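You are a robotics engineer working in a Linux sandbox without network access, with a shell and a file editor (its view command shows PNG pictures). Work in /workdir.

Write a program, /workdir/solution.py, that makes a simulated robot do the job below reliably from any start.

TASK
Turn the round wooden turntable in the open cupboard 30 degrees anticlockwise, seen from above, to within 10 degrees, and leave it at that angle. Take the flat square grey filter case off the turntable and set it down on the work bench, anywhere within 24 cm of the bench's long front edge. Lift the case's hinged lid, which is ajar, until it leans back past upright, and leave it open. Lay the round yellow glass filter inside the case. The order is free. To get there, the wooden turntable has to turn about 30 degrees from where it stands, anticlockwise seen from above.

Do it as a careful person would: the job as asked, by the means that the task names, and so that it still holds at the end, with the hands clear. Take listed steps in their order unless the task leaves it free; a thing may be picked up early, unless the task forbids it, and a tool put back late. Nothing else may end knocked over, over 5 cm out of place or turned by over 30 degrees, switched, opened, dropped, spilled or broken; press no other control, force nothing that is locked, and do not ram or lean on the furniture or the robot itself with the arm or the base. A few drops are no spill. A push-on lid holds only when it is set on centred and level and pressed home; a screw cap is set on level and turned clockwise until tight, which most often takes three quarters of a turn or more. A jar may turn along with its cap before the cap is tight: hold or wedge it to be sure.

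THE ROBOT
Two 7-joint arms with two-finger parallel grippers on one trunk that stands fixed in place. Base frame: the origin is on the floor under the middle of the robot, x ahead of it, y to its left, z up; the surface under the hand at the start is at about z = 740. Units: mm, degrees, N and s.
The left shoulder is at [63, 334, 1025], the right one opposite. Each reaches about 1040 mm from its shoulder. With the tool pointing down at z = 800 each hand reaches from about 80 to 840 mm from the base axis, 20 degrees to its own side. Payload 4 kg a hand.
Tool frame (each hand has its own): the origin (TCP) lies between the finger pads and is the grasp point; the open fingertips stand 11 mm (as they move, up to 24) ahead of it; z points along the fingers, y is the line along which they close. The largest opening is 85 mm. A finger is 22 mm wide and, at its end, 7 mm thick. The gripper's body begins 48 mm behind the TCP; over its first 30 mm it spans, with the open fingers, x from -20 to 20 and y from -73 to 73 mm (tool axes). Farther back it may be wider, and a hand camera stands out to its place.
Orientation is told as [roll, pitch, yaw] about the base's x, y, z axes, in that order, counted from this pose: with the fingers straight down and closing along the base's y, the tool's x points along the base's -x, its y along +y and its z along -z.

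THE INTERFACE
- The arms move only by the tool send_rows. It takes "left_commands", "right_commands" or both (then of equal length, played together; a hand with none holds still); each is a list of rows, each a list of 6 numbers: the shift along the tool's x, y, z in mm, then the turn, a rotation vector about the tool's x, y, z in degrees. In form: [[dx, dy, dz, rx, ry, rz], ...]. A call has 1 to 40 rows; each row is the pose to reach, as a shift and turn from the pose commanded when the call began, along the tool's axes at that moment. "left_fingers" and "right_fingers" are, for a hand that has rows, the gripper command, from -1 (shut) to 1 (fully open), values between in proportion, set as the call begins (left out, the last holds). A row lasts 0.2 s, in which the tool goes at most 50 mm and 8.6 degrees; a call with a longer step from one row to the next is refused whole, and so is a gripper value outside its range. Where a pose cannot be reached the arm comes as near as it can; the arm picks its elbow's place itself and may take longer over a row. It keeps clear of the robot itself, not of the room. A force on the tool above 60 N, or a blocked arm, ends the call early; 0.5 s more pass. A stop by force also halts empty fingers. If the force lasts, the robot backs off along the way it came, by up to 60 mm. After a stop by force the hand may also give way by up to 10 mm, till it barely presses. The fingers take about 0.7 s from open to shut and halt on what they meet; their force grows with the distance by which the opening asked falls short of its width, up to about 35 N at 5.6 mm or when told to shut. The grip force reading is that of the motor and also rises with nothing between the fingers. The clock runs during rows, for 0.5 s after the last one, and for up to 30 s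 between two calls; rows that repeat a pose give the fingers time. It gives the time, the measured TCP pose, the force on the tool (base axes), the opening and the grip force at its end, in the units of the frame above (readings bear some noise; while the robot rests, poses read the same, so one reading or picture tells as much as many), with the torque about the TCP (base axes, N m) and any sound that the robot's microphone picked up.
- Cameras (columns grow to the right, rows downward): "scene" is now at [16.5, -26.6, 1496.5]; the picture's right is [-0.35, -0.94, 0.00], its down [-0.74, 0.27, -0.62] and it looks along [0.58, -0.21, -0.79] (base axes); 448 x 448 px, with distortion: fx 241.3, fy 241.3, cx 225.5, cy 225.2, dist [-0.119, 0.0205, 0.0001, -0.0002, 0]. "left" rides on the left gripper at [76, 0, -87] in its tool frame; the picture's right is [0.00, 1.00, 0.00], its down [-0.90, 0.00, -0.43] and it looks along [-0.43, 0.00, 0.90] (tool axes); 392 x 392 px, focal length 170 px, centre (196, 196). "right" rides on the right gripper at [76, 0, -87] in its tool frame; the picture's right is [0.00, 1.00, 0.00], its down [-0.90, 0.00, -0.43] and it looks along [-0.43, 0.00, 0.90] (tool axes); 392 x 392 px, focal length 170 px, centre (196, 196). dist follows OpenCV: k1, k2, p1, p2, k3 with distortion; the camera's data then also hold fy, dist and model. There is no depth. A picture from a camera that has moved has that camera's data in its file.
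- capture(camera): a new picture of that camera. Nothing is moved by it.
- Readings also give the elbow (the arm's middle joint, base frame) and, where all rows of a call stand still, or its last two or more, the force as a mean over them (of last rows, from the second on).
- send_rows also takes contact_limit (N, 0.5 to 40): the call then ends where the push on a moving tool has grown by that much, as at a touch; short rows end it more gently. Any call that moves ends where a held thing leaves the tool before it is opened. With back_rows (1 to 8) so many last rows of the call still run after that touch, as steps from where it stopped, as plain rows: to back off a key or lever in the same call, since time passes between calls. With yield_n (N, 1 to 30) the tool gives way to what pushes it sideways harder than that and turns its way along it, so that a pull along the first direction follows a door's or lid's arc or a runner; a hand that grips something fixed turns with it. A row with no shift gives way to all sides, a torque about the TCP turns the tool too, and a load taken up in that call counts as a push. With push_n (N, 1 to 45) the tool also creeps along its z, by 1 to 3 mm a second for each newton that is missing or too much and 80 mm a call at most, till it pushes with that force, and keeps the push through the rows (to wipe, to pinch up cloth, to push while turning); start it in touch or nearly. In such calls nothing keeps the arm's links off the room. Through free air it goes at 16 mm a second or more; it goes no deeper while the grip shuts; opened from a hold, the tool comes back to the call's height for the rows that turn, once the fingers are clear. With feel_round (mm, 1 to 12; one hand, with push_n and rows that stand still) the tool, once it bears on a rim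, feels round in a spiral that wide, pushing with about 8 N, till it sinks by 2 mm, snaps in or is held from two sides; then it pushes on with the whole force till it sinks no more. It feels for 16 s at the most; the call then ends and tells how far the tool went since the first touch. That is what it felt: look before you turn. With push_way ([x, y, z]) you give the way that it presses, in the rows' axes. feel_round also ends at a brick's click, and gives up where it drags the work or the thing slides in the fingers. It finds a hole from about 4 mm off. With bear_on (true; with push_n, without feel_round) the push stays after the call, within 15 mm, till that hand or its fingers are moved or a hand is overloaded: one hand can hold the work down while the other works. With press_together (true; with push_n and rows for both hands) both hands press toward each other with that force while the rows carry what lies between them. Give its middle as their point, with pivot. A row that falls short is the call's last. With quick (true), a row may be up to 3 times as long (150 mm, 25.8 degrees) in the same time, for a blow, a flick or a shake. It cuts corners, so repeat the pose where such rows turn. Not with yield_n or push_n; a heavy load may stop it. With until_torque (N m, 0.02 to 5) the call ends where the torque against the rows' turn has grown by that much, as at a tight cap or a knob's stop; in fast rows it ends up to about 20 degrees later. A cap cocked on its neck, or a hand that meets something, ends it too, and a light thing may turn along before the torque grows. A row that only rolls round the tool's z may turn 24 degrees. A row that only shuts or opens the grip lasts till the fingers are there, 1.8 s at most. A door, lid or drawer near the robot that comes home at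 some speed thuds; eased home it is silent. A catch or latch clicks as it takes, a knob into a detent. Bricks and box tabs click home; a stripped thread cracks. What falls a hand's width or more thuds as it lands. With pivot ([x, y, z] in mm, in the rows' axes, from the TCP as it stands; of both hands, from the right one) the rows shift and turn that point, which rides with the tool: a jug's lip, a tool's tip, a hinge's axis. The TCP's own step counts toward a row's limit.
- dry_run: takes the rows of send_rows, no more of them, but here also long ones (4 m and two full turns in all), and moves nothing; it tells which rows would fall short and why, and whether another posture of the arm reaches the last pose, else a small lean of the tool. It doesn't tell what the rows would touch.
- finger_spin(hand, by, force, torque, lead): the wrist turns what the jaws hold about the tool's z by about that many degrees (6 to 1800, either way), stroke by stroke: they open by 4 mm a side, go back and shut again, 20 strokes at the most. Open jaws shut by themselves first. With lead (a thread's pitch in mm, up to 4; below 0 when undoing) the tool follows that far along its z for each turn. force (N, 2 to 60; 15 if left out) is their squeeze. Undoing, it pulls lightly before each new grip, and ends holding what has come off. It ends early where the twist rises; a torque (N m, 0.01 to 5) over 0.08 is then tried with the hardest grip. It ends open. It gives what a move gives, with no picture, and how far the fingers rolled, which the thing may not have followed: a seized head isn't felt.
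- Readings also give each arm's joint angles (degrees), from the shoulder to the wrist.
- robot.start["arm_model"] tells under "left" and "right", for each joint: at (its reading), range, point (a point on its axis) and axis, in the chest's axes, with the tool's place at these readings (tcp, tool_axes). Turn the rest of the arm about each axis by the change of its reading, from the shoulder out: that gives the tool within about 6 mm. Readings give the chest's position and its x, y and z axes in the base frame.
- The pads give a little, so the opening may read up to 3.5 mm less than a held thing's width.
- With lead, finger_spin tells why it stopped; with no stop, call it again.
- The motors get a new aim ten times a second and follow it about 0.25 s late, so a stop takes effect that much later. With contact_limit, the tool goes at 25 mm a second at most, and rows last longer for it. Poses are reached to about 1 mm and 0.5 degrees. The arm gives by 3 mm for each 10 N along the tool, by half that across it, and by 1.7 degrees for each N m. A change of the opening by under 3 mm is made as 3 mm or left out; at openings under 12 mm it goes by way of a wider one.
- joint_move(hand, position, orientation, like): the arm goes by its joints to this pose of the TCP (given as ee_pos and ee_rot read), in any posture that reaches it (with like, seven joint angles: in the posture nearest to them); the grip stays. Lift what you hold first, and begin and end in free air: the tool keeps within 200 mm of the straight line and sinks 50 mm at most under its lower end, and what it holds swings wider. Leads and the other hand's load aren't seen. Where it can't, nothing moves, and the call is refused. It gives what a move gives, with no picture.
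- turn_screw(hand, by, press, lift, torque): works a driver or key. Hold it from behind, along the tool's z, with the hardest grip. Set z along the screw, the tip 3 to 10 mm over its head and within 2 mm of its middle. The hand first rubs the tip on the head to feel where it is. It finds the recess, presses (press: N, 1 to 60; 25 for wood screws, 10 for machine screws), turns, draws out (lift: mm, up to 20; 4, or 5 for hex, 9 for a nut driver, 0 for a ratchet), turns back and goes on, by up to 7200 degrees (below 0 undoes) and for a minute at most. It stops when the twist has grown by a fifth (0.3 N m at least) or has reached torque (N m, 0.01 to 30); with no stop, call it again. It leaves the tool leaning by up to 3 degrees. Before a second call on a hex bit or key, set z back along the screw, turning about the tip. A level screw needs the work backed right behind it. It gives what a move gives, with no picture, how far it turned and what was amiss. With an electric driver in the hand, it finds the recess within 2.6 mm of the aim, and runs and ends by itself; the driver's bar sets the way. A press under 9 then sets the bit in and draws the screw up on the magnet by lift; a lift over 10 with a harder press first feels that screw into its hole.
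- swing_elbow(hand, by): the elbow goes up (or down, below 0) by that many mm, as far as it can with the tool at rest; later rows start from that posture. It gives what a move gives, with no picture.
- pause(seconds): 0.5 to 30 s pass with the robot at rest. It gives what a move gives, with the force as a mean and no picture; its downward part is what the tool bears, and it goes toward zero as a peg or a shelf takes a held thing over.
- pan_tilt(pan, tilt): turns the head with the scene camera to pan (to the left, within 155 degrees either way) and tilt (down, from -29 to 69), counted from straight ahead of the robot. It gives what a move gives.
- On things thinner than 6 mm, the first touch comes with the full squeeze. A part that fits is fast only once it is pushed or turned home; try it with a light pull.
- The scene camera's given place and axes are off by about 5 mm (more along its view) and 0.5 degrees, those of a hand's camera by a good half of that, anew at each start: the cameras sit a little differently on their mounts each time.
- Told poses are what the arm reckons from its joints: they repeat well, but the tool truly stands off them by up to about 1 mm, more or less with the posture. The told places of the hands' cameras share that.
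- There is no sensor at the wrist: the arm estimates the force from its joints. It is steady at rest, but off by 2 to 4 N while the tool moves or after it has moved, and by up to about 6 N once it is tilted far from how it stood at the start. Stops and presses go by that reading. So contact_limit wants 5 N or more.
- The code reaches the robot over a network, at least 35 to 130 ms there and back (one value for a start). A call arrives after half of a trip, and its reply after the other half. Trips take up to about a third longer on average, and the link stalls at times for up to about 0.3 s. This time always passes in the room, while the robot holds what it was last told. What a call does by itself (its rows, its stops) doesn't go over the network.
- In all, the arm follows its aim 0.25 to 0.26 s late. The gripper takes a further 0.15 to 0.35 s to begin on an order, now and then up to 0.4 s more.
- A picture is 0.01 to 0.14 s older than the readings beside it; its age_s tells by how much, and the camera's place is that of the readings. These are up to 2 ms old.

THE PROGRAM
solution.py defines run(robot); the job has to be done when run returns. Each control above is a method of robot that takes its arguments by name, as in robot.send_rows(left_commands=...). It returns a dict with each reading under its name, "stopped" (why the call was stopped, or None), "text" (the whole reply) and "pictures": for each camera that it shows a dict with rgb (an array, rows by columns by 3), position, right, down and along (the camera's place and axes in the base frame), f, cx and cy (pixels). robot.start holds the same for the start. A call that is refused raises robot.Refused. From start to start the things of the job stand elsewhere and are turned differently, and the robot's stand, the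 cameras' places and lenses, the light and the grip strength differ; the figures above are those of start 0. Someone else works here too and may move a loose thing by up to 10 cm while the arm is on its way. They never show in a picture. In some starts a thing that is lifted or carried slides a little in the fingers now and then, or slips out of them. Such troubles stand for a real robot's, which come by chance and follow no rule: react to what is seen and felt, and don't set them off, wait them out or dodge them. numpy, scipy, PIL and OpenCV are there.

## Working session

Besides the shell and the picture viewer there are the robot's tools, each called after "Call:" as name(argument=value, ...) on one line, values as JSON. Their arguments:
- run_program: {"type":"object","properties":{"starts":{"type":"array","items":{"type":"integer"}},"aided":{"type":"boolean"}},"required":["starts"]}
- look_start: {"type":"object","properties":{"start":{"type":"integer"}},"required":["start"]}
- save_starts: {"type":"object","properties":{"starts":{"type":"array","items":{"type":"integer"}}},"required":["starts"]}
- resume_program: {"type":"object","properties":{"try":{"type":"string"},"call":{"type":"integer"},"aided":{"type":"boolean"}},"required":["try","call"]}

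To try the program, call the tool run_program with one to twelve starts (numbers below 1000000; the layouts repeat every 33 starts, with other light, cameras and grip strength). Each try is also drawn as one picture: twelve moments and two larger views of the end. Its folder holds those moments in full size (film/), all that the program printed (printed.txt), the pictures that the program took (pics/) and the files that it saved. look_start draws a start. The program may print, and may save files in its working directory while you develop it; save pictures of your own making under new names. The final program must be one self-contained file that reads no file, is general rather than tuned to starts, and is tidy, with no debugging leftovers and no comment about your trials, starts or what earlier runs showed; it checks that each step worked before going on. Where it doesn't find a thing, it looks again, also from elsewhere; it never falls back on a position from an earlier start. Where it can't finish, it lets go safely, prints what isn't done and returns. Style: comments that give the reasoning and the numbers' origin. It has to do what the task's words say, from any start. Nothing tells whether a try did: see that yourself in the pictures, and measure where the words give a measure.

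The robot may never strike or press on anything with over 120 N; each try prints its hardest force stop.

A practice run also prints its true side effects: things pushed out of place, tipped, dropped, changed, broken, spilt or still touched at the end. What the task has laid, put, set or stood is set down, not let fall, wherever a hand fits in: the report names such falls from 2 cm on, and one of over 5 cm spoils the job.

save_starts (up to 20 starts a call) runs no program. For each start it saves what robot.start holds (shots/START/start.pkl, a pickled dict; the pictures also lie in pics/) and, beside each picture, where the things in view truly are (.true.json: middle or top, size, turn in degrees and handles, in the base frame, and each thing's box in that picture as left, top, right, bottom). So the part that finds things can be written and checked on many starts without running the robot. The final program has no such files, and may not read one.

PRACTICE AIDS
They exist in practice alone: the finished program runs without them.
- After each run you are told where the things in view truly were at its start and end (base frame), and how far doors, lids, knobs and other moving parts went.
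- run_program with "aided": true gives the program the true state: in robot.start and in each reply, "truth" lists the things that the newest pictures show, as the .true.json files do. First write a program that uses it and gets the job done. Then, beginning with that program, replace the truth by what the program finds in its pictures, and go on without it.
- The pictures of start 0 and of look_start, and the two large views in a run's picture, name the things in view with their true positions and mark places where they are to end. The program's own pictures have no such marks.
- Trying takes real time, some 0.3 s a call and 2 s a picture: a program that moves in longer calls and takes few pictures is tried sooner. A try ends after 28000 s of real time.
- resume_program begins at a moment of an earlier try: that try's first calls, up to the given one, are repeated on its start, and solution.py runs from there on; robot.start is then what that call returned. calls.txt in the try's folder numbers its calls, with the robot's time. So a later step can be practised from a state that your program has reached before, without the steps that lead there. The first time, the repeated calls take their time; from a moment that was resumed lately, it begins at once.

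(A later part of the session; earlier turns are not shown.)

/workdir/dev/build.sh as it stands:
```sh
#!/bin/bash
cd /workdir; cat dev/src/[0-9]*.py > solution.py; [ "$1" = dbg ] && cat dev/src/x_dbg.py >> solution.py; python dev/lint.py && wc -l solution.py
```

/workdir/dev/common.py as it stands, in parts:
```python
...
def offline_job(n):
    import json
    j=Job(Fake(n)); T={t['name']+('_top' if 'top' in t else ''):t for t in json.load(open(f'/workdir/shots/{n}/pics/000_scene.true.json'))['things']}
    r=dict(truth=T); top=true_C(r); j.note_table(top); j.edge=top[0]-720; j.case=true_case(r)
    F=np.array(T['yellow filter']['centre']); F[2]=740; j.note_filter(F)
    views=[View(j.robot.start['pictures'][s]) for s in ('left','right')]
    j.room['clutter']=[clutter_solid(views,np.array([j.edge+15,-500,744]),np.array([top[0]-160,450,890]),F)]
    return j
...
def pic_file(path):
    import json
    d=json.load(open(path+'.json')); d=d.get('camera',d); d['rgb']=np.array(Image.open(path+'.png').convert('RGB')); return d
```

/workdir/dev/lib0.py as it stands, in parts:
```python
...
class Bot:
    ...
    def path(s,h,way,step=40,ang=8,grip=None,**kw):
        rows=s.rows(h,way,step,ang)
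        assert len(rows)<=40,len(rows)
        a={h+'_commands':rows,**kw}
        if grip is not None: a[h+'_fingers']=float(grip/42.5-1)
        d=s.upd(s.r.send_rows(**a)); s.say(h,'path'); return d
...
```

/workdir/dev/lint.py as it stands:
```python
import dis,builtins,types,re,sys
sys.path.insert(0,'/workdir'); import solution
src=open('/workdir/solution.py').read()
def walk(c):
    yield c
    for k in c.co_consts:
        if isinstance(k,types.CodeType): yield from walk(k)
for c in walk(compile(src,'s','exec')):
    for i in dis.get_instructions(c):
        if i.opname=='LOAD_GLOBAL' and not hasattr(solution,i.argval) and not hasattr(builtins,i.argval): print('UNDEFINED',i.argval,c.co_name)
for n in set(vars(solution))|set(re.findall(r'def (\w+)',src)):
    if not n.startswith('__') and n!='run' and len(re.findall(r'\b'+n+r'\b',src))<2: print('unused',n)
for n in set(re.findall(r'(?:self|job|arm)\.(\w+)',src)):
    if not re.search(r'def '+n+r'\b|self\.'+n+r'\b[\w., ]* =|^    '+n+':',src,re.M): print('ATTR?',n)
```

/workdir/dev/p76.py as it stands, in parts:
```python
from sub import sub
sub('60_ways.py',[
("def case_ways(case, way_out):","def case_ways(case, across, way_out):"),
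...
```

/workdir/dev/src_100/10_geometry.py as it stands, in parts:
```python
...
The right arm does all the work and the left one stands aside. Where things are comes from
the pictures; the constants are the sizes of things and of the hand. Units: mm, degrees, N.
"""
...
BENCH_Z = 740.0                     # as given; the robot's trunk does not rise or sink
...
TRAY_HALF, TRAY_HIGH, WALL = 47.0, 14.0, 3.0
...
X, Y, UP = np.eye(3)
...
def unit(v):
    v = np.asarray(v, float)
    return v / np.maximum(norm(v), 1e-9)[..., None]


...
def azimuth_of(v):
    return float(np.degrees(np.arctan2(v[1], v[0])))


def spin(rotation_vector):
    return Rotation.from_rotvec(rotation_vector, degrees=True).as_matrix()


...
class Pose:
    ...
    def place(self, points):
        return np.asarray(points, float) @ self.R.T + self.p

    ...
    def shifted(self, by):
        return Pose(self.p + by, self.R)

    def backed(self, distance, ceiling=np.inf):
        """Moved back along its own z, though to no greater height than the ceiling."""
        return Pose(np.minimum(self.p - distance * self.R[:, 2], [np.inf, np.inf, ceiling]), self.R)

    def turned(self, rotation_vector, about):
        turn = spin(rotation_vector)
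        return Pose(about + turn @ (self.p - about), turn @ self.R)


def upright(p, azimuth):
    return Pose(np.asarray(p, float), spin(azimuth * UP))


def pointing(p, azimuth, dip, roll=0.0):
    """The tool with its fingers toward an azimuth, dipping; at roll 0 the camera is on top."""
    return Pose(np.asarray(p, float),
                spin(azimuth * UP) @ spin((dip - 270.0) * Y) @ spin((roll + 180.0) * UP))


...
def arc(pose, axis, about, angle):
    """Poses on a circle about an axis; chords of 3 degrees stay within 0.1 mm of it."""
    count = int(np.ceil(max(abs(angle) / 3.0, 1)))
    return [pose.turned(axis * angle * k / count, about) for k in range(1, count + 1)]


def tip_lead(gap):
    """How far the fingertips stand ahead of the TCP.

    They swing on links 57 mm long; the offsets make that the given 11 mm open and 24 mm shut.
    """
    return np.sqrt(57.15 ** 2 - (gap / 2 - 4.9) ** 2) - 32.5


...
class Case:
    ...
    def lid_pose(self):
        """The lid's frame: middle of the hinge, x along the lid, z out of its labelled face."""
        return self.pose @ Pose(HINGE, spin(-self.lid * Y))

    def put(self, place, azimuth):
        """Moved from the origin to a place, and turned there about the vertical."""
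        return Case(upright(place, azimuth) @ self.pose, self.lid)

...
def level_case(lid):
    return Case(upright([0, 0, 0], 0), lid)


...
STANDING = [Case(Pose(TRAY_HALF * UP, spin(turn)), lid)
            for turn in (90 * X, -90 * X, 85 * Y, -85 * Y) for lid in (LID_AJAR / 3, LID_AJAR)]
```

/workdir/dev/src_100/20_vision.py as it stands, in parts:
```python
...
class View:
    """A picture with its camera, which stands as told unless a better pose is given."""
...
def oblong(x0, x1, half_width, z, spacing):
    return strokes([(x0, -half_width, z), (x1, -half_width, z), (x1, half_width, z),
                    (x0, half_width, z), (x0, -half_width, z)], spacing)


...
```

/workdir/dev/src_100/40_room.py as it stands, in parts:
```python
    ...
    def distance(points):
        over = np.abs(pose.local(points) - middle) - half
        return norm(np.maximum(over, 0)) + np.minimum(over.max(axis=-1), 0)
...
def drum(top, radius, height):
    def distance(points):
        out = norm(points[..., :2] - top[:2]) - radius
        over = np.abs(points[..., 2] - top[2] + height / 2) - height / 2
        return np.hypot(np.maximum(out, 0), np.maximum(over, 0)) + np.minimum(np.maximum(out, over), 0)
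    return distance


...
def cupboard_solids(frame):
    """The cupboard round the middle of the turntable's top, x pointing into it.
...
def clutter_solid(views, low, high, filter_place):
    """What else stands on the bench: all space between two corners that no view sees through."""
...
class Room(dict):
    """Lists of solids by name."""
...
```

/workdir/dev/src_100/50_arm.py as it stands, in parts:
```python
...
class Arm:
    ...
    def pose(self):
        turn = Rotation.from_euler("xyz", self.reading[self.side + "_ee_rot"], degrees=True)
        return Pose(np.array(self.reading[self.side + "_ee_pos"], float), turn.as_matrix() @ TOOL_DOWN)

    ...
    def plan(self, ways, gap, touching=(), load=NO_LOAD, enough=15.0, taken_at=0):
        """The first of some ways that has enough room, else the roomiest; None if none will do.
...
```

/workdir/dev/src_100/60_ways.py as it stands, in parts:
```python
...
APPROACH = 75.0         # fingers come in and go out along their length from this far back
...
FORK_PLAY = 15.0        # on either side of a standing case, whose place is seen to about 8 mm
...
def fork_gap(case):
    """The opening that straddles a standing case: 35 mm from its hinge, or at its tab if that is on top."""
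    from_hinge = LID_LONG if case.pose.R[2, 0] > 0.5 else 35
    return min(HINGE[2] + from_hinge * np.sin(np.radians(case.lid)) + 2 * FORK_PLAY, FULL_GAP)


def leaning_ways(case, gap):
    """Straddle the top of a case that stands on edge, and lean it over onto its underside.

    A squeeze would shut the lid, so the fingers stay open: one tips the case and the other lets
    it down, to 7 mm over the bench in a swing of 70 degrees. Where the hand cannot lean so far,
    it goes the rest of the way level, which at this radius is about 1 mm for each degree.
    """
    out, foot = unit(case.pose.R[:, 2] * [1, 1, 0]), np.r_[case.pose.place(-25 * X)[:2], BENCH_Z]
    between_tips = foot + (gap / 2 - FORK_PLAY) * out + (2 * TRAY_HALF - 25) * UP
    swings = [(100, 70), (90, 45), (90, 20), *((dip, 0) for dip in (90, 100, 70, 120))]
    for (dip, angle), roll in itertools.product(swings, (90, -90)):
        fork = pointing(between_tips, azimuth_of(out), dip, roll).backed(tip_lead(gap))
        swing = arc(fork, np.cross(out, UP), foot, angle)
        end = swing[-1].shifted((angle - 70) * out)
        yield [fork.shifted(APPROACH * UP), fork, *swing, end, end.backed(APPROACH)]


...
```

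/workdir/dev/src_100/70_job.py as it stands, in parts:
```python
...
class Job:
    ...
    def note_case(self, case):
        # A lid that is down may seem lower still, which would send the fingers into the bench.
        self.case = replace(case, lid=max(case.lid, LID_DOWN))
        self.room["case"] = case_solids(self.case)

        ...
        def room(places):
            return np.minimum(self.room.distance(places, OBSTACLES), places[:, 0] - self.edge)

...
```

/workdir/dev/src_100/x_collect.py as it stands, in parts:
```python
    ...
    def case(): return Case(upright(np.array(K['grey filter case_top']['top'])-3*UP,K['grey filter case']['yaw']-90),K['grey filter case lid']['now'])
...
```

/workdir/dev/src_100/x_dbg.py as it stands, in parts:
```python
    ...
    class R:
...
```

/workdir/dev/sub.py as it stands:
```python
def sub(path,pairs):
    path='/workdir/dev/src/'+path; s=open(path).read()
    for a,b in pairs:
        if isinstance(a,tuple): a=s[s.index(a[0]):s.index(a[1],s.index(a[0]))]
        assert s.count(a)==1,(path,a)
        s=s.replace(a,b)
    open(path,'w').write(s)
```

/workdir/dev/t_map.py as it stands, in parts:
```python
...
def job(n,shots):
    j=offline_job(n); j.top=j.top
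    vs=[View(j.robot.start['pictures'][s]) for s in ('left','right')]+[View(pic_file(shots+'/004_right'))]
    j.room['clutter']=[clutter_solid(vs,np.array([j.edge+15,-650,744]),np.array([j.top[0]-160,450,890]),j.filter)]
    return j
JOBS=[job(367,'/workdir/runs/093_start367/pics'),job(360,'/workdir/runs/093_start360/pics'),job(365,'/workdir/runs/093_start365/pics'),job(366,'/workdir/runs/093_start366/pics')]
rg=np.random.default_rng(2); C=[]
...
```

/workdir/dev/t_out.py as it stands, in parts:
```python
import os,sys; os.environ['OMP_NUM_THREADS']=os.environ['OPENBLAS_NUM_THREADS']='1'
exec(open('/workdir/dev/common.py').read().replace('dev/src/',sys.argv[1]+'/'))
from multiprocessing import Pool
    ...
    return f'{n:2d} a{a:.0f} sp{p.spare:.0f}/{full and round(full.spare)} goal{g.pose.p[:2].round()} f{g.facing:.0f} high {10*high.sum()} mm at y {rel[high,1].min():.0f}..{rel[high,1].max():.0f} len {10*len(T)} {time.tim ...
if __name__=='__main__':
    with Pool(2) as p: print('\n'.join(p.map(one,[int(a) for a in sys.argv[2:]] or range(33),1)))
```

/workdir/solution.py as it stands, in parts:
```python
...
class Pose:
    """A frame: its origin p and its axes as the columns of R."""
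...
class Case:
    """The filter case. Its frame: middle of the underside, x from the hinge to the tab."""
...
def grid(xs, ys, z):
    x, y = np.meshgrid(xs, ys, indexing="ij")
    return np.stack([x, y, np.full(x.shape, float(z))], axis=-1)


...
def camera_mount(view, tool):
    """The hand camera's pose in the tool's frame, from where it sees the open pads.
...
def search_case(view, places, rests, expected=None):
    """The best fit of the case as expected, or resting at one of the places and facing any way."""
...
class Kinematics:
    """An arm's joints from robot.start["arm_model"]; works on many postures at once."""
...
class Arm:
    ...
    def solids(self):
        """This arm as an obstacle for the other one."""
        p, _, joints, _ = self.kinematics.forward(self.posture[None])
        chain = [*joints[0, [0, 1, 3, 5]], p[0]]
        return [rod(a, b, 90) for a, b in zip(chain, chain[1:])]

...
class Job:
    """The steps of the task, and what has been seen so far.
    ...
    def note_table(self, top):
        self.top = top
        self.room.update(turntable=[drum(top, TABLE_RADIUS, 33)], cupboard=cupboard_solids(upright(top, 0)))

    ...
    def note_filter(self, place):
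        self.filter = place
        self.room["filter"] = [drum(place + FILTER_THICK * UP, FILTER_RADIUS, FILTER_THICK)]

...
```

```bash
cd /workdir && sed -n 200,230p dev/src/10_geometry.py && cat dev/landings.py | head -40 && cat > dev/t_stand.py <<'EOF'
"""Which standing landings have a way to be laid flat, by kind of way."""
import os; os.environ['OMP_NUM_THREADS']=os.environ['OPENBLAS_NUM_THREADS']='1'
exec(open('/workdir/dev/common.py').read())
from multiprocessing import Pool
def job(n,shots):
    j=offline_job(n)
    vs=[View(j.robot.start['pictures'][s]) for s in ('left','right')]+[View(pic_file(shots+'/004_right'))]
    j.room['clutter']=[clutter_solid(vs,np.array([j.edge+15,-650,744]),np.array([j.top[0]-160,450,890]),j.filter)]
    return j
JOBS=[job(367,'/workdir/runs/093_start367/pics'),job(360,'/workdir/runs/093_start360/pics'),job(365,'/workdir/runs/093_start365/pics'),job(366,'/workdir/runs/093_start366/pics')]
def truth_room(j):
    top=j.top*[1,1,0]
    return Room(a=[drum(top+[x,y,840.],r,100) for x,y,r in ((-428,258,38),(-430,120,36),(-338,190,37))]+cupboard_solids(upright(j.top,0)))
def body(c): return np.r_[c.pose.place(oblong(-47,47,47,7,8)[:,0]),c.lid_pose.place(oblong(0,100,47,0,8)[:,0])]
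rg=np.random.default_rng(2); C=[]
while len(C)<160:
    k=len(C)%4; top=JOBS[k].top*[1,1,0]
    c=replace(STANDING[rg.integers(len(STANDING))],lid=rg.choice([10,18,25,25,30,35,45])).put(top+[rg.uniform(-400,-160),rg.uniform(-260,110),740],rg.uniform(-180,180))
    if truth_room(JOBS[k]).distance(body(c)).min()>-5: C.append((k,c))
EOF
grep -n "STANDING\|LYING\|UPTURNED =" dev/src/*.py
```

```text
def level_case(lid):
    return Case(upright([0, 0, 0], 0), lid)


# How the case can come to rest after a fall, each at the origin: level with its lid at any angle,
# on its lid, or on one of its four sides. The tab and the hinge stand out, and tilt it by 5 degrees.
UPTURNED = Case(Pose(HINGE * X + WALL * UP, spin(180 * X)) @ level_case(LID_DOWN).lid_pose.inverse(), LID_DOWN)
LYING = [*map(level_case, range(5, 130, 20)), UPTURNED]
STANDING = [Case(Pose(TRAY_HALF * UP, spin(turn)), lid)
            for turn in (90 * X, -90 * X, 85 * Y, -85 * Y) for lid in (LID_AJAR / 3, LID_AJAR)]


# layout, x, y, yaw, lid  (own injected drops of run 025)
LAND=[(0,545,-213,-124,22),(1,591,-266,-125,21),(2,616,-179,-94,28),(3,688,-219,20,13),(5,563,-355,89,17),(7,619,-290,-68,20),(8,555,-227,-116,17),(9,649,-151,-79,53),(14,540,-167,-50,26),(16,610,-285,16,17)]
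UPS=[(4,753,-133,96),(6,574,-154,67),(23,666,-121,-92)]
LAND+=[(20,691,-259,96,16.5),(23,656,-22,-2,2.8),(31,732,-107,-40,78)]
UPS+=[(11,680,-127,138),(12,683,-362,-140)]
dev/src/10_geometry.py:207:UPTURNED = Case(Pose(HINGE * X + WALL * UP, spin(180 * X)) @ level_case(LID_DOWN).lid_pose.inverse(), LID_DOWN)
dev/src/10_geometry.py:208:LYING = [*map(level_case, range(5, 130, 20)), UPTURNED]
dev/src/10_geometry.py:209:STANDING = [Case(Pose(TRAY_HALF * UP, spin(turn)), lid)
dev/src/70_job.py:139:            case, fit = search_case(view, places, LYING, case)
dev/src/70_job.py:143:                case, fit = search_case(view, inland, STANDING)
```

```bash
cd /workdir && cat >> dev/t_stand.py <<'EOF'
def narrow_ways(case,gap):
    out, foot = unit(case.pose.R[:, 2] * [1, 1, 0]), np.r_[case.pose.place(-25 * X)[:2], BENCH_Z]
    if gap<45: foot=np.r_[case.pose.place(25 * X)[:2], BENCH_Z]
    between_tips = foot + (gap / 2 - FORK_PLAY) * out + (2 * TRAY_HALF - 25) * UP
    swings = [(100, 70), (90, 45), (90, 20), *((dip, 0) for dip in (90, 100, 70, 120))]
    for (dip, angle), side, roll in itertools.product(swings, (0,35,-35,55,-55), (90, -90)):
        fork = pointing(between_tips, azimuth_of(out), dip, roll).backed(tip_lead(gap)).turned(side*out,between_tips)
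        swing = arc(fork, np.cross(out, UP), foot, angle)
        end = swing[-1].shifted((angle - 70) * out)
        yield [fork.backed(APPROACH), fork, *swing, end, end.backed(APPROACH)]
def pinches(case):
    out=case.pose.R[:,2]
    for tilt,side,roll in itertools.product((0,30,-30,55,-55,75,-75),(1,-1),(90,-90)):
        corner=case.pose.place([36,36*side,7])
        if corner[2]>BENCH_Z+47:
            p=pointing(corner,azimuth_of(out),90,roll).turned(tilt*out,corner).backed(tip_lead(14)-11)
            yield [p.backed(APPROACH),p,p.shifted(15*UP)]
def one(i):
    k,c=C[i]; j=JOBS[k]; j.note_case(c); T=["bench","case","filter"]; g=fork_gap(c)
    flat=level_case(c.lid).put([*c.pose.backed(TRAY_HALF).p[:2],BENCH_Z],azimuth_of(spin(90*np.cross(c.pose.R[:,2],UP))@c.pose.R[:,0]))
    room=truth_room(j).distance(body(flat)).min()
    a=bool(j.arm.plan(leaning_ways(c,g),g,T,enough=3))
    b1=a or bool(j.arm.plan(narrow_ways(c,g),g,T,enough=3))
    openv=c.lid>20 and c.pose.R[2,0]>-.5
    b2=b1 or openv and bool(j.arm.plan(narrow_ways(c,44),44,T,enough=3))
    p=openv and bool(j.arm.plan(pinches(c),32,T,enough=3))
    return (i,k,*(c.pose.p-j.top)[:2].round(),round(azimuth_of(c.pose.R[:,2])),c.pose.R[2,0].round(),c.lid,round(room),a,b1,b2,p)
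if __name__=='__main__':
    with Pool(2) as p: L=p.map(one,range(len(C)),1)
    pickle.dump(L,open('/workdir/v/stand.pkl','wb'))
    A=np.array(L,float)
    for name,m in (('all',A[:,0]>=0),('near wall',A[:,2]>-250)):
        B=A[m]; r=B[:,7]>0
        print(name,len(B),'room to lie',r.mean().round(2),'now',(r*B[:,8]).mean().round(2),'side',(r*B[:,9]).mean().round(2),'narrow',(r*B[:,10]).mean().round(2),'now|pinch',np.maximum(r*B[:,8],B[:,11]).mean().round(2),'side|pinch',np.maximum(r*B[:,9],B[:,11]).mean().round(2))
    for r in L:
        if not (r[7]>0 and r[8]): print(*r)
EOF
time python dev/t_stand.py
```

```text
all 160 room to lie 0.72 now 0.62 side 0.69 narrow 0.71 now|pinch 0.78 side|pinch 0.82
near wall 43 room to lie 0.53 now 0.35 side 0.49 narrow 0.53 now|pinch 0.65 side|pinch 0.74
3 3 -236.0 -115.0 67 1.0 45 0 True True True True
5 1 -178.0 -86.0 -110 1.0 25 -19 False True True True
6 2 -375.0 -185.0 138 -1.0 10 9 False True True False
11 3 -200.0 -118.0 -99 0.0 45 -3 False True True True
12 0 -216.0 -109.0 71 1.0 30 -7 False True True True
17 1 -329.0 83.0 12 0.0 10 -29 True True True False
18 2 -386.0 103.0 -19 -1.0 10 10 False False False False
23 3 -387.0 101.0 -49 0.0 35 -8 False False False True
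25 1 -207.0 45.0 17 -1.0 25 54 False True True False
27 3 -389.0 67.0 -69 0.0 45 -7 False False False True
33 1 -169.0 3.0 176 0.0 25 -26 False False False False
35 3 -244.0 92.0 -35 0.0 25 2 False False True True
36 0 -237.0 -78.0 59 0.0 25 38 False True True True
37 1 -201.0 96.0 95 0.0 10 5 False True True False
39 3 -343.0 -232.0 178 0.0 35 -25 False False True True
41 1 -286.0 -193.0 -72 1.0 18 38 False False False False
42 2 -332.0 100.0 -56 -1.0 30 -29 False False False False
43 3 -224.0 -162.0 94 0.0 30 -37 False False False True
44 0 -257.0 106.0 167 -1.0 25 14 False True True False
47 3 -364.0 -243.0 44 -1.0 10 -4 False True True False
49 1 -174.0 -31.0 147 0.0 18 -26 False False False False
50 2 -362.0 -194.0 110 1.0 18 -2 False False False False
53 1 -386.0 20.0 -49 -1.0 25 -17 False False False False
54 2 -199.0 -131.0 -145 0.0 35 -26 False False True True
58 2 -371.0 41.0 -23 0.0 18 -32 True True True False
62 2 -369.0 41.0 -30 1.0 35 -24 False True True True
65 1 -197.0 -16.0 -100 -1.0 30 -5 False True True False
66 2 -312.0 69.0 -62 -1.0 35 -13 False False False False
73 1 -339.0 -199.0 -127 0.0 45 36 False True True True
74 2 -347.0 38.0 -12 1.0 18 -18 True True True False
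77 1 -341.0 79.0 -36 -1.0 45 -15 False False False False
82 2 -291.0 -205.0 -117 0.0 18 6 False True True False
84 0 -338.0 -251.0 63 -1.0 25 -28 False False False False
85 1 -202.0 16.0 159 1.0 35 -7 False True True False
87 3 -208.0 109.0 -77 0.0 18 23 False True True False
89 1 -311.0 -186.0 96 0.0 35 -21 False True True True
90 2 -199.0 -14.0 -150 -1.0 30 -25 False True True False
97 1 -363.0 -207.0 74 0.0 10 -12 True True True False
98 2 -373.0 -204.0 166 0.0 45 -1 True True True True
103 3 -208.0 40.0 -131 1.0 18 -14 False True True False
105 1 -259.0 -17.0 163 0.0 18 16 False True True False
107 3 -312.0 -207.0 -109 0.0 35 20 False True True True
109 1 -220.0 4.0 -83 1.0 45 33 False True True True
111 3 -351.0 84.0 149 0.0 18 33 False False False False
116 0 -176.0 85.0 -168 1.0 45 -7 False False False False
117 1 -376.0 -243.0 103 -1.0 35 -22 False False False False
119 3 -193.0 74.0 -127 0.0 35 -7 False False False True
123 3 -163.0 -31.0 152 0.0 18 -26 False False False False
124 0 -237.0 -15.0 148 0.0 25 -7 False True True True
126 2 -297.0 -223.0 82 1.0 30 -37 False False False True
128 0 -249.0 -180.0 -70 0.0 25 28 False False True False
134 2 -278.0 -175.0 166 0.0 35 -29 False True True True
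136 0 -174.0 -142.0 146 0.0 45 -34 False False False False
139 3 -234.0 12.0 -147 1.0 30 -7 False True True True
140 0 -235.0 -12.0 -122 -1.0 10 8 False True True False
144 0 -271.0 -176.0 49 -1.0 18 -5 False True True False
145 1 -290.0 -183.0 -167 0.0 25 -15 False True True True
146 2 -173.0 -42.0 160 -1.0 10 -23 False False False False
148 0 -305.0 -202.0 145 0.0 25 -37 False False False False
153 1 -243.0 -123.0 165 0.0 45 -18 False False False True
155 3 -314.0 44.0 -9 0.0 35 -1 True True True True
real	0m19.033s
user	0m36.162s
sys	0m0.156s
```

```bash
cd /workdir && diff solution.py dev/final_candidate_8.py && echo same && ls runs | tail -3 && ls shots | tr '\n' ' ' | head -c 600; cat > dev/t_382.py <<'EOF'
exec(open('/workdir/dev/t_stand.py').read().split("def one(i)")[0])
P='/workdir/runs/100_start382/pics'
j=job(382%33,P); print(j.top,j.edge)
for n in ('055','059','063'):
    v=View(pic_file(f'{P}/{n}_right')); steps=np.arange(-60,60,6.)
    places=(np.array([706,-251,740.])+grid(steps,steps,0)).reshape(-1,3)
    c,fit=search_case(v,places,STANDING); print(n,c.pose.p,c.pose.R[:,2],c.pose.R[:,0],c.lid,fit)
    j.note_case(c); T=["bench","case","filter"]; g=fork_gap(c)
    for name,ways,gap in (('now',leaning_ways(c,g),g),('side',narrow_ways(c,g),g),('narrow',narrow_ways(c,44),44),('pinch',pinches(c),32)):
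        p=j.arm.plan(ways,gap,T,enough=3); print('  ',name,gap,p and (p.spare,p.way[1].p,p.way[1].R[:,2],p.way[-2].R[:,2]))
EOF
python dev/t_382.py
```

```text
same
100_start411
100_start412
100_start419
0 1 10 11 12 13 14 15 16 17 18 19 2 20 21 22 23 24 25 26 27 28 29 294 3 30 31 32 328 360 365 366 367 4 5 6 7 8 9 [ 910. -140.  983.] 190.0
055 [ 699.24 -253.53  787.  ] [0.92 0.38 0.09] [-0.08 -0.03  1.  ] 29.90337025818284 0.7183267056848154
   now 85.0 None
   side 85.0 (12.152277990146274, array([ 723.35, -243.6 ,  818.9 ]), array([ 0.32,  0.13, -0.94]), array([ 0.32,  0.13, -0.94]))
   narrow 44 (10.42212514098145, array([ 698.89, -240.01,  827.05]), array([ 0.22, -0.53, -0.82]), array([ 0.75, -0.31, -0.58]))
   pinch 32 (13.109553692828683, array([ 686.64, -212.46,  835.27]), array([ 0.18, -0.46, -0.87]), array([ 0.18, -0.46, -0.87]))
059 [ 698.96 -252.63  787.  ] [0.92 0.38 0.09] [-0.08 -0.03  1.  ] 29.974334343628243 0.7262042094406302
   now 85.0 None
   side 85.0 (13.077323734051902, array([ 723.09, -242.75,  818.9 ]), array([ 0.32,  0.13, -0.94]), array([ 0.32,  0.13, -0.94]))
   narrow 44 (10.442865037357315, array([ 698.64, -239.11,  827.05]), array([ 0.22, -0.53, -0.82]), array([ 0.75, -0.31, -0.58]))
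   pinch 32 (13.14829775343631, array([ 686.45, -211.53,  835.27]), array([ 0.18, -0.47, -0.87]), array([ 0.18, -0.47, -0.87]))
063 [ 699.1 -254.9  787. ] [0.91 0.4  0.09] [-0.08 -0.04  1.  ] 30.552535031957778 0.7284807411324435
   now 85.0 None
   side 85.0 (10.711710873921334, array([ 722.96, -244.37,  818.9 ]), array([ 0.31,  0.14, -0.94]), array([ 0.31,  0.14, -0.94]))
   narrow 44 (13.095596578208315, array([ 698.41, -241.39,  827.05]), array([ 0.23, -0.52, -0.82]), array([ 0.76, -0.29, -0.58]))
   pinch 32 (15.933723608010311, array([ 685.48, -214.15,  835.27]), array([ 0.19, -0.46, -0.87]), array([ 0.19, -0.46, -0.87]))
```

```bash
cd /workdir && cat > dev/t_stand2.py <<'EOF'
exec(open('/workdir/dev/t_stand.py').read().split("def one(i)")[0])
def ways2(case,gap,along):
    out, foot = unit(case.pose.R[:, 2] * [1, 1, 0]), np.r_[case.pose.place(-25 * X)[:2], BENCH_Z]
    between_tips = foot + (gap / 2 - FORK_PLAY) * out + (2 * TRAY_HALF - 25) * UP
    swings = [(100, 70), (90, 45), (90, 20), *((dip, 0) for dip in (90, 100, 70, 120))]
    for (dip, angle), side, roll in itertools.product(swings, (0,35,-35,55,-55), (90, -90)):
        fork = pointing(between_tips, azimuth_of(out), dip, roll).backed(tip_lead(gap)).turned(side*out,between_tips)
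        swing = arc(fork, np.cross(out, UP), foot, angle)
        end = swing[-1].shifted((angle - 70) * out)
        yield [fork.backed(APPROACH) if along else fork.shifted(spin(side*out)@UP*APPROACH), fork, *swing, end, end.backed(APPROACH)]
def one(i):
    k,c=C[i]; j=JOBS[k]; j.note_case(c); T=["bench","case","filter"]; g=fork_gap(c)
    flat=level_case(c.lid).put([*c.pose.backed(TRAY_HALF).p[:2],BENCH_Z],azimuth_of(spin(90*np.cross(c.pose.R[:,2],UP))@c.pose.R[:,0]))
    room=truth_room(j).distance(body(flat)).min()
    return (room>0,(c.pose.p-j.top)[0]>-250,*(bool(j.arm.plan(w,g,T,enough=3)) for w in (leaning_ways(c,g),ways2(c,g,False),ways2(c,g,True))))
if __name__=='__main__':
    JOBS.append(job(382%33,'/workdir/runs/100_start382/pics'))
    C.append((4,replace(STANDING[7],lid=30).put([699,-253,740],203))); print(C[-1][1].pose.R[:,2])
    with Pool(2) as p: L=p.map(one,range(len(C)),1)
    A=np.array(L,float); print(L[-1]); print(A[A[:,0]>0].mean(0),A[A[:,0]*A[:,1]>0].mean(0))
EOF
python dev/t_stand2.py
```

```text
[0.92 0.39 0.09]
(np.True_, np.True_, False, True, True)
[1.   0.21 0.85 0.96 0.96] [1.   1.   0.62 0.92 0.92]
```

```bash
cd /workdir/dev && cat > p78.py <<'EOF'
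from sub import sub
sub('60_ways.py',[
("""    it goes the rest of the way level, which at this radius is about 1 mm for each degree.
""","""    it goes the rest of the way level, which at this radius is about 1 mm for each degree.
    In a corner the hand also slants aside, in the plane of the tray.
"""),
("""    for (dip, angle), roll in itertools.product(swings, (90, -90)):
        fork = pointing(between_tips, azimuth_of(out), dip, roll).backed(tip_lead(gap))
""","""    for (dip, angle), aside, roll in itertools.product(swings, (0, 35, -35, 55, -55), (90, -90)):
        fork = pointing(between_tips, azimuth_of(out), dip, roll).backed(tip_lead(gap))
        above, fork = (pose.turned(aside * out, between_tips) for pose in (fork.shifted(APPROACH * UP), fork))
"""),
("yield [fork.shifted(APPROACH * UP), fork, *swing, end, end.backed(APPROACH)]","yield [above, fork, *swing, end, end.backed(APPROACH)]"),
])
EOF
python p78.py && cd .. && dev/build.sh && diff solution.py dev/final_candidate_8.py; python dev/t_382.py | grep now
```

```text
ATTR? pop
ATTR? get
1805 solution.py
1030d1029
<     In a corner the hand also slants aside, in the plane of the tray.
1035c1034
<     for (dip, angle), aside, roll in itertools.product(swings, (0, 35, -35, 55, -55), (90, -90)):
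---
>     for (dip, angle), roll in itertools.product(swings, (90, -90)):
1037d1035
<         above, fork = (pose.turned(aside * out, between_tips) for pose in (fork.shifted(APPROACH * UP), fork))
1040c1038
<         yield [above, fork, *swing, end, end.backed(APPROACH)]
---
>         yield [fork.shifted(APPROACH * UP), fork, *swing, end, end.backed(APPROACH)]
   now 85.0 (10.647158358851222, array([ 721.19, -238.35,  817.11]), array([ 0.52, -0.37, -0.77]), array([ 0.52, -0.37, -0.77]))
   now 85.0 (10.647158366813528, array([ 720.94, -237.49,  817.11]), array([ 0.52, -0.37, -0.77]), array([ 0.52, -0.37, -0.77]))
   now 85.0 (10.647158372247468, array([ 720.66, -239.17,  817.11]), array([ 0.53, -0.35, -0.77]), array([ 0.53, -0.35, -0.77]))
```

Call:
run_program(starts=[382])

```text
start 382: the program ran to its end; ended at 222 s after 103 calls; force stops 0; side effects: none; picture: runs/101_start382/film.png
truly, at the start (base frame, mm): wooden turntable middle [910.0, -140.0, 973.0], turned to -0.0 degrees (shut 0.0, open 360.0); grey filter case middle [834.0, -35.0, 990.0], turned -135.0 degrees; bench front strip top [315.0, 50.0, 740.0], turned -90.0 degrees; grey filter case lid middle [838.0, -38.0, 1020.0], turned to 24.6 degrees (shut 0.0, open 125.0); yellow filter middle [271.0, 144.0, 743.0], turned -76.0 degrees; grey filter case top [835.0, -35.0, 986.0], turned -135.0 degrees; cupboard wing latch middle [540.0, -495.0, 1172.0], turned to 90.0 degrees (shut 0.0, open 90.0); wide-angle lens front cap middle [482.0, 118.0, 841.0], turned -70.0 degrees; ultra-wide lens front cap middle [480.0, -20.0, 799.0], turned -115.0 degrees; wide-angle lens focus ring middle [482.0, 118.0, 804.0], turned to 0.0 degrees (shut 0.0, open 120.0)
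truly, at the end (base frame, mm): wooden turntable middle [910.0, -140.0, 973.0], turned to 30.3 degrees (shut 0.0, open 360.0); grey filter case middle [357.0, -259.0, 747.0], turned -179.0 degrees; bench front strip top [315.0, 50.0, 740.0], turned -90.0 degrees; grey filter case lid middle [358.0, -332.0, 798.0], turned to 117.6 degrees (shut 0.0, open 125.0); yellow filter middle [356.0, -261.0, 747.0], turned -75.0 degrees; grey filter case top [357.0, -260.0, 743.0], turned -179.0 degrees; ultra-wide lens front cap middle [480.0, -20.0, 799.0], turned -115.0 degrees; right cupboard door middle [646.0, -405.0, 990.0], turned to 128.0 degrees (shut 0.0, open 128.0); ultra-wide lens focus ring middle [480.0, -20.0, 787.0], turned to 0.0 degrees (shut 0.0, open 120.0); ultra-wide lens middle [480.0, -20.0, 771.0], turned -115.0 degrees; ultra-wide lens aperture ring middle [480.0, -20.0, 760.0], turned to 0.0 degrees (shut 0.0, open 51.0); rear lens cap middle [480.0, -20.0, 747.0], turned -115.0 degrees; reportage lens front cap middle [572.0, 50.0, 829.0], turned -82.0 degrees; camera battery middle [506.0, -541.0, 750.0], turned -70.0 degrees; wide-angle lens front cap middle [482.0, 118.0, 841.0], turned -70.0 degrees; reportage lens focus ring middle [572.0, 50.0, 799.0], turned to 0.0 degrees (shut 0.0, open 120.0)
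truly, parts that move: wooden turntable turns from 0 (shut) to 360 (open) degrees: -0 at the start, -0 to 30.3 on the way, 30.3 at the end; grey filter case lid turns from 0 (shut) to 125 (open) degrees: 24.6 at the start, 24.4 to 117.8 on the way, 117.6 at the end; cupboard wing latch turns from 0 (shut) to 90 (open) degrees: 90 at the start, 90 to 90 on the way, 90 at the end; wide-angle lens focus ring turns from 0 (shut) to 120 (open) degrees: 0 at the start, 0 to 0 on the way, 0 at the end; right cupboard door turns from 0 (shut) to 128 (open) degrees: 128 at the start, 128 to 128 on the way, 128 at the end; telephoto lens aperture ring turns from 0 (shut) to 51 (open) degrees: 0 at the start, 0 to 0 on the way, 0 at the end; ultra-wide lens focus ring turns from 0 (shut) to 120 (open) degrees: 0 at the start, 0 to 0 on the way, 0 at the end; ultra-wide lens aperture ring turns from 0 (shut) to 51 (open) degrees: 0 at the start, 0 to 0 on the way, 0 at the end
laying the filter in the case: the filter is no longer where it was
Done: turntable at 30 degrees, lid at 120 degrees.
```

Call:
save_starts(starts=[382])

```text
shots/382: start.pkl, pics/000_scene.true.json, pics/000_right.true.json, pics/000_left.true.json
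```

```bash
cd /workdir && cp solution.py dev/final_candidate_9.py && cat > dev/mkresume2.py <<'EOF'
"""mkresume2.py RUN START x y [extra.py]: a practice solution.py that goes on after a slip in a plain run."""
import sys,subprocess,base64,zlib; sys.path.insert(0,'dev')
from common import *
run,n=sys.argv[1],int(sys.argv[2]); j=offline_job(n); P=f'runs/{run}/pics'
st={k:v for k,v in j.robot.start.items() if k!='truth'}; st['pictures']={k:st['pictures'][k] for k in ('left','right')}
mount=camera_mount(View(st['pictures']['right']),j.arm.pose)[0]
st['pictures']['third']=pic_file(P+'/004_right')
for p in st['pictures'].values(): p['rgb']=cv2.imencode('.jpg',np.asarray(p['rgb'],np.uint8),[1,92])[1].tobytes()
blob=base64.b64encode(zlib.compress(pickle.dumps(dict(st=st,mount=[mount.p.tolist(),mount.R.tolist()],top=j.top.tolist(),F=j.filter.tolist(),at=list(map(float,sys.argv[3:5]))))))
subprocess.run('dev/build.sh dbg',shell=True)
open('solution.py','a').write(f'''
import pickle,zlib,base64
_B=pickle.loads(zlib.decompress(base64.b64decode({blob!r})))
for _p in _B['st']['pictures'].values(): _p['rgb']=cv2.imdecode(np.frombuffer(_p['rgb'],np.uint8),1)
_K=Kinematics.__init__
Kinematics.__init__=lambda s,start,side:_K(s,start if 'arm_model' in start else _B['st'],side)
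def _survey(j):
    j.mount=Pose(*map(np.array,_B['mount'])); top=np.array(_B['top']); j.note_table(top); j.edge=top[0]-720; j.note_filter(np.array(_B['F']))
    j.room['idle arm']=j.idle_arm.solids(); j.turned=30
    j.room['clutter']=[clutter_solid([View(p) for p in _B['st']['pictures'].values()],np.array([j.edge+15,-650,744]),np.array([top[0]-160,450,890]),j.filter)]
    j.note_case(Case(upright([*_B['at'],740],165),25)); j.fallen=True
Job.survey=_survey
Job.set_table=lambda j:None
'''+(open(sys.argv[5]).read() if len(sys.argv)>5 else ''))
EOF
python dev/mkresume2.py 100_start382 382 660 -175
```

```text
ATTR? pop
ATTR? get
1861 solution.py
```

Call:
resume_program(try="100_start382", call=40)

```text
start 382: the program ran to its end; ended at 472 s after 133 calls; force stops 0; side effects: none; picture: runs/103_start382/film.png
truly, at the start (base frame, mm): wooden turntable middle [910.0, -140.0, 973.0], turned to -0.0 degrees (shut 0.0, open 360.0); grey filter case middle [834.0, -35.0, 990.0], turned -135.0 degrees; bench front strip top [315.0, 50.0, 740.0], turned -90.0 degrees; grey filter case lid middle [838.0, -38.0, 1020.0], turned to 24.6 degrees (shut 0.0, open 125.0); yellow filter middle [271.0, 144.0, 743.0], turned -76.0 degrees; grey filter case top [835.0, -35.0, 986.0], turned -135.0 degrees; cupboard wing latch middle [540.0, -495.0, 1172.0], turned to 90.0 degrees (shut 0.0, open 90.0); wide-angle lens front cap middle [482.0, 118.0, 841.0], turned -70.0 degrees; ultra-wide lens front cap middle [480.0, -20.0, 799.0], turned -115.0 degrees; wide-angle lens focus ring middle [482.0, 118.0, 804.0], turned to 0.0 degrees (shut 0.0, open 120.0)
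truly, at the end (base frame, mm): wooden turntable middle [910.0, -140.0, 973.0], turned to 29.1 degrees (shut 0.0, open 360.0); grey filter case middle [358.0, -254.0, 747.0], turned -180.0 degrees; bench front strip top [315.0, 50.0, 740.0], turned -90.0 degrees; grey filter case lid middle [358.0, -327.0, 798.0], turned to 118.1 degrees (shut 0.0, open 125.0); yellow filter middle [357.0, -255.0, 747.0], turned -80.0 degrees; grey filter case top [358.0, -255.0, 743.0], turned -180.0 degrees; ultra-wide lens front cap middle [480.0, -20.0, 799.0], turned -115.0 degrees; right cupboard door middle [646.0, -405.0, 990.0], turned to 128.0 degrees (shut 0.0, open 128.0); ultra-wide lens focus ring middle [480.0, -20.0, 787.0], turned to 0.0 degrees (shut 0.0, open 120.0); ultra-wide lens middle [480.0, -20.0, 771.0], turned -115.0 degrees; ultra-wide lens aperture ring middle [480.0, -20.0, 760.0], turned to 0.0 degrees (shut 0.0, open 51.0); rear lens cap middle [480.0, -20.0, 747.0], turned -115.0 degrees; reportage lens front cap middle [572.0, 50.0, 829.0], turned -82.0 degrees; camera battery middle [506.0, -541.0, 750.0], turned -70.0 degrees; wide-angle lens front cap middle [482.0, 118.0, 841.0], turned -70.0 degrees; reportage lens focus ring middle [572.0, 50.0, 799.0], turned to 0.0 degrees (shut 0.0, open 120.0)
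truly, parts that move: wooden turntable turns from 0 (shut) to 360 (open) degrees: -0 at the start, -0.3 to 29.1 on the way, 29.1 at the end; grey filter case lid turns from 0 (shut) to 125 (open) degrees: 24.6 at the start, 19.2 to 118.4 on the way, 118.1 at the end; cupboard wing latch turns from 0 (shut) to 90 (open) degrees: 90 at the start, 90 to 90 on the way, 90 at the end; wide-angle lens focus ring turns from 0 (shut) to 120 (open) degrees: 0 at the start, 0 to 0 on the way, 0 at the end; right cupboard door turns from 0 (shut) to 128 (open) degrees: 128 at the start, 128 to 128 on the way, 128 at the end; telephoto lens aperture ring turns from 0 (shut) to 51 (open) degrees: 0 at the start, 0 to 0 on the way, 0 at the end; ultra-wide lens focus ring turns from 0 (shut) to 120 (open) degrees: 0 at the start, 0 to 0 on the way, 0 at the end; reportage lens focus ring turns from 0 (shut) to 120 (open) degrees: 0 at the start, 0 to 0 on the way, 0 at the end
setting the case on the bench: the case stands on edge
Done: turntable at 30 degrees, lid at 120 degrees.
```

```bash
cd /workdir && dev/build.sh >/dev/null && grep -v "JM\|plan None" runs/103_start382/log.txt | cut -c1-230 | head -60; ls runs/103_start382/pics | grep png | head -20 | tr '\n' ' '
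```

```text
  [0] plan Plan([ 579.6 -204.3  944.1] z[ 0.2  0.1 -1. ] q[ 20.  26.  11.  95. -10.  45.  16.] sp88) 
  [0] travel None t92.7 [ 579.7 -203.7  944. ] gap 85.2 F[2.6, -1.4, -0.9] q[ 20.  26.  11.  95. -11.  45.  16.] 
PIC 0 find_case/look_for_case/view_from/hand_view    
  [4] search_case Case([ 747. -231.  740.] f23.4 l57.1) 0.42 
  [19] search_case Case([ 747.  -230.9  740. ] f23.4 l57.2) 0.42 
  [33] search_case Case([ 699.2 -253.2  787. ] f-157.1 l29.7) 0.77 
  [34] plan Plan([ 597.6 -231.4  829.4] z[ 0.6 -0.1 -0.8] q[  7.  40. -21. 121. -66. -36.  41.] sp37) 
  [34] travel None t128.5 [ 598.  -231.4  829.9] gap 85.2 F[2.9, -1.7, -1.9] q[  6.  40. -22. 121. -65. -37.  41.] 
PIC 1 find_case/look_for_case/view_from/hand_view    
  [37] search_case Case([ 700.5 -253.5  787. ] f-157.2 l29.4) 0.73 
  [37] plan Plan([ 705.6 -198.5  878.5] z[ 0.5 -0.4 -0.8] q[  13.   49.  -25.   84. -107.  -56.   45.] sp11) 
  [37] travel None t134.8 [ 705.9 -198.4  879.1] gap 85.2 F[2.3, -1.0, -1.2] q[  12.   49.  -26.   84. -107.  -57.   45.] 
  [37] feel None t141.6 [ 658.  -265.6  817.2] gap 85.2 F[2.1, -1.2, -0.5] q[  9.  48. -20. 101. -93. -46.  26.] 
  [37] feel None t142.3 [ 658.  -265.5  816.7] gap 85.2 F[2.1, -1.3, -0.7] q[  9.  48. -20. 101. -93. -47.  26.] 
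  [37] feel None t143.9 [ 617.5 -238.5  874.2] gap 85.2 F[3.0, -2.4, -1.6] q[  12.   40.  -24.  105. -101.  -51.   30.] 
  [37] plan Plan([ 573.7 -253.6  944.1] z[ 0.3 -0.1 -1. ] q[ -19.   33.  -49.   95. -139.  -55.  124.] sp60) 
  [37] travel None t150.1 [ 573.7 -253.6  944. ] gap 85.2 F[1.1, -0.5, 1.1] q[ -20.   34.  -50.   96. -137.  -55.  122.] 
PIC 2 find_case/look_for_case/view_from/hand_view    
  [40] search_case Case([ 685.6 -266.5  740. ] f37.1 l46.3) 0.42 
  [54] search_case Case([ 684.6 -263.2  740. ] f37.2 l82.7) 0.43 
  [67] search_case Case([ 650.8 -293.   787. ] f-142.4 l30.6) 0.75 
  [67] plan Plan([ 563.1 -237.3  829.4] z[ 0.5 -0.3 -0.8] q[ 12.  42. -26. 117. -88. -51.  38.] sp44) 
  [67] travel None t185.4 [ 563.3 -237.7  829.2] gap 85.2 F[2.8, -1.8, -1.8] q[ 12.  42. -27. 117. -88. -52.  39.] 
PIC 3 find_case/look_for_case/view_from/hand_view    
  [70] search_case Case([ 650.2 -292.2  787. ] f-142.6 l29.9) 0.68 
setting the case on the bench: the case stands on edge
  [70] plan Plan([ 564.7 -295.7  944.1] z[ 0.3  0.  -1. ] q[ 17.  23.  18. 101. -11.  43.   8.] sp65) 
  [70] travel None t197.1 [ 565.1 -295.5  943.8] gap 85.2 F[0.7, -1.2, -0.9] q[ 17.  23.  18. 100. -11.  43.   9.] 
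PIC 4 find_case/look_for_case/view_from/hand_view    
  [73] search_case Case([ 650.7 -292.7  787. ] f-141.8 l29.3) 0.73 
  [73] plan Plan([ 562.4 -238.   829.4] z[ 0.5 -0.3 -0.8] q[ 19.  40. -16. 118. -90. -45.  38.] sp43) 
  [74] travel None t207.7 [ 562.1 -238.2  828.9] gap 85.2 F[2.1, -1.8, -2.2] q[ 20.  40. -15. 118. -90. -44.  38.] 
PIC 5 find_case/look_for_case/view_from/hand_view    
  [77] search_case Case([ 650.  -291.8  787. ] f-142.6 l29.7) 0.66 
  [78] plan Plan([ 643.7 -234.8  879.1] z[ 0.3 -0.5 -0.8] q[   8.   48.  -32.   85. -114.  -68.   60.] sp12) 
  [78] travel None t216.8 [ 643.8 -234.3  878.9] gap 85.2 F[1.3, -1.2, -0.4] q[   8.   48.  -32.   85. -114.  -68.   60.] 
  [78] feel None t223.9 [ 607.1 -316.8  822.6] gap 85.2 F[2.7, -0.6, -3.3] q[ -1.  42. -24. 118. -73. -41.  10.] 
  [78] feel None t224.7 [ 607.4 -316.6  822.6] gap 85.2 F[2.7, -0.5, -3.3] q[ -1.  42. -24. 118. -73. -41.  10.] 
  [78] feel None t226.2 [ 565.  -295.8  880.6] gap 85.2 F[2.0, -2.7, -1.8] q[  0.  32. -27. 122. -85. -42.  17.] 
  [79] plan Plan([ 527.3 -323.8  944.1] z[ 0.3  0.  -1. ] q[  9.  18.  11. 108.  -7.  40.   8.] sp56) 
  [79] travel None t231.9 [ 527.4 -323.8  944. ] gap 85.2 F[2.0, 0.4, -0.7] q[ 10.  18.  12. 108.  -7.  40.   9.] 
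PIC 6 find_case/look_for_case/view_from/hand_view    
  [82] search_case Case([ 632.3 -306.4  740. ] f-143.3 l18.2) 0.82 
  [82] plan Plan([ 545.4 -249.3  829.4] z[ 0.5 -0.4 -0.8] q[ 22.  38. -12. 121. -90. -42.  35.] sp37) 
  [82] travel None t240.8 [ 545.3 -249.6  829.2] gap 85.2 F[2.3, -0.1, -2.0] q[ 24.  38. -10. 121. -90. -41.  34.] 
PIC 7 find_case/look_for_case/view_from/hand_view    
  [85] search_case Case([ 631.1 -307.4  740. ] f-143.4 l20.7) 0.78 
  [86] plan Plan([ 690.1 -274.4  834.8] z[ 0.3 -0.3 -0.9] q[  12.   48.   -8.   82. -135.  -45.  -93.] sp5) 
  [86] plan Plan([ 690.1 -274.4  834.8] z[ 0.3 -0.3 -0.9] q[   6.   49.  -20.   82. -125.  -51.  -99.] sp5) 
  [86] feel None t247.1 [ 545.6 -249.4  829.2] gap 0.0 F[2.3, 0.0, -2.1] q[ 24.  38. -10. 121. -90. -41.  34.] 
  [86] travel None t256.0 [ 690.3 -273.8  835.4] gap 0.0 F[2.5, -2.2, -1.7] q[   6.   49.  -18.   82. -126.  -50.  -98.] 
  [86] feel None t266.5 [ 561.  -299.4  768.9] gap 0.0 F[1.5, -1.1, -1.5] q[  14.   44.   -7.  112. -107.  -31. -129.] 
  [86] feel None t267.2 [ 561.  -299.4  768.6] gap 0.0 F[1.7, -1.1, -1.3] q[  13.   44.   -7.  112. -107.  -32. -129.] 
  [86] feel None t268.8 [ 536.  -274.3  834.7] gap 0.0 F[2.1, -2.1, -0.7] q[  14.   35.  -13.  113. -118.  -39. -120.] 
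  [86] plan Plan([ 425.6 -309.8  944.1] z[ 0.3  0.  -1. ] q[-21.   7. -27. 123.   8.  36.  -9.] sp32) 
  [86] feel None t270.6 [ 535.9 -274.2  834.5] gap 85.2 F[1.5, -3.2, -1.1] q[  14.   35.  -13.  113. -119.  -39. -120.] 
  [86] travel None t279.1 [ 425.6 -310.5  944. ] gap 85.2 F[2.6, -0.6, -0.5] q[-20.   7. -26. 123.   7.  36.  -8.] 
PIC 8 find_case/look_for_case/view_from/hand_view    
  [90] search_case Case([ 522.6 -348.4  740. ] f-138.5 l15.9) 0.73 
  [90] plan Plan([ 510.8 -245.1  829.4] z[ 0.1 -0.6 -0.8] q[  40.   48.   11.   93.   32.   63. -135.] sp67) 
057_right.png 061_right.png 071_right.png 075_right.png 081_right.png 086_right.png 097_right.png 100_right.png 116_right.png 120_right.png 127_right.png 138_right.png 143_right.png 147_right.png 150_right.png 152_right.png 161_right.png 162_right.png 167_right.png 169_right.png 
```

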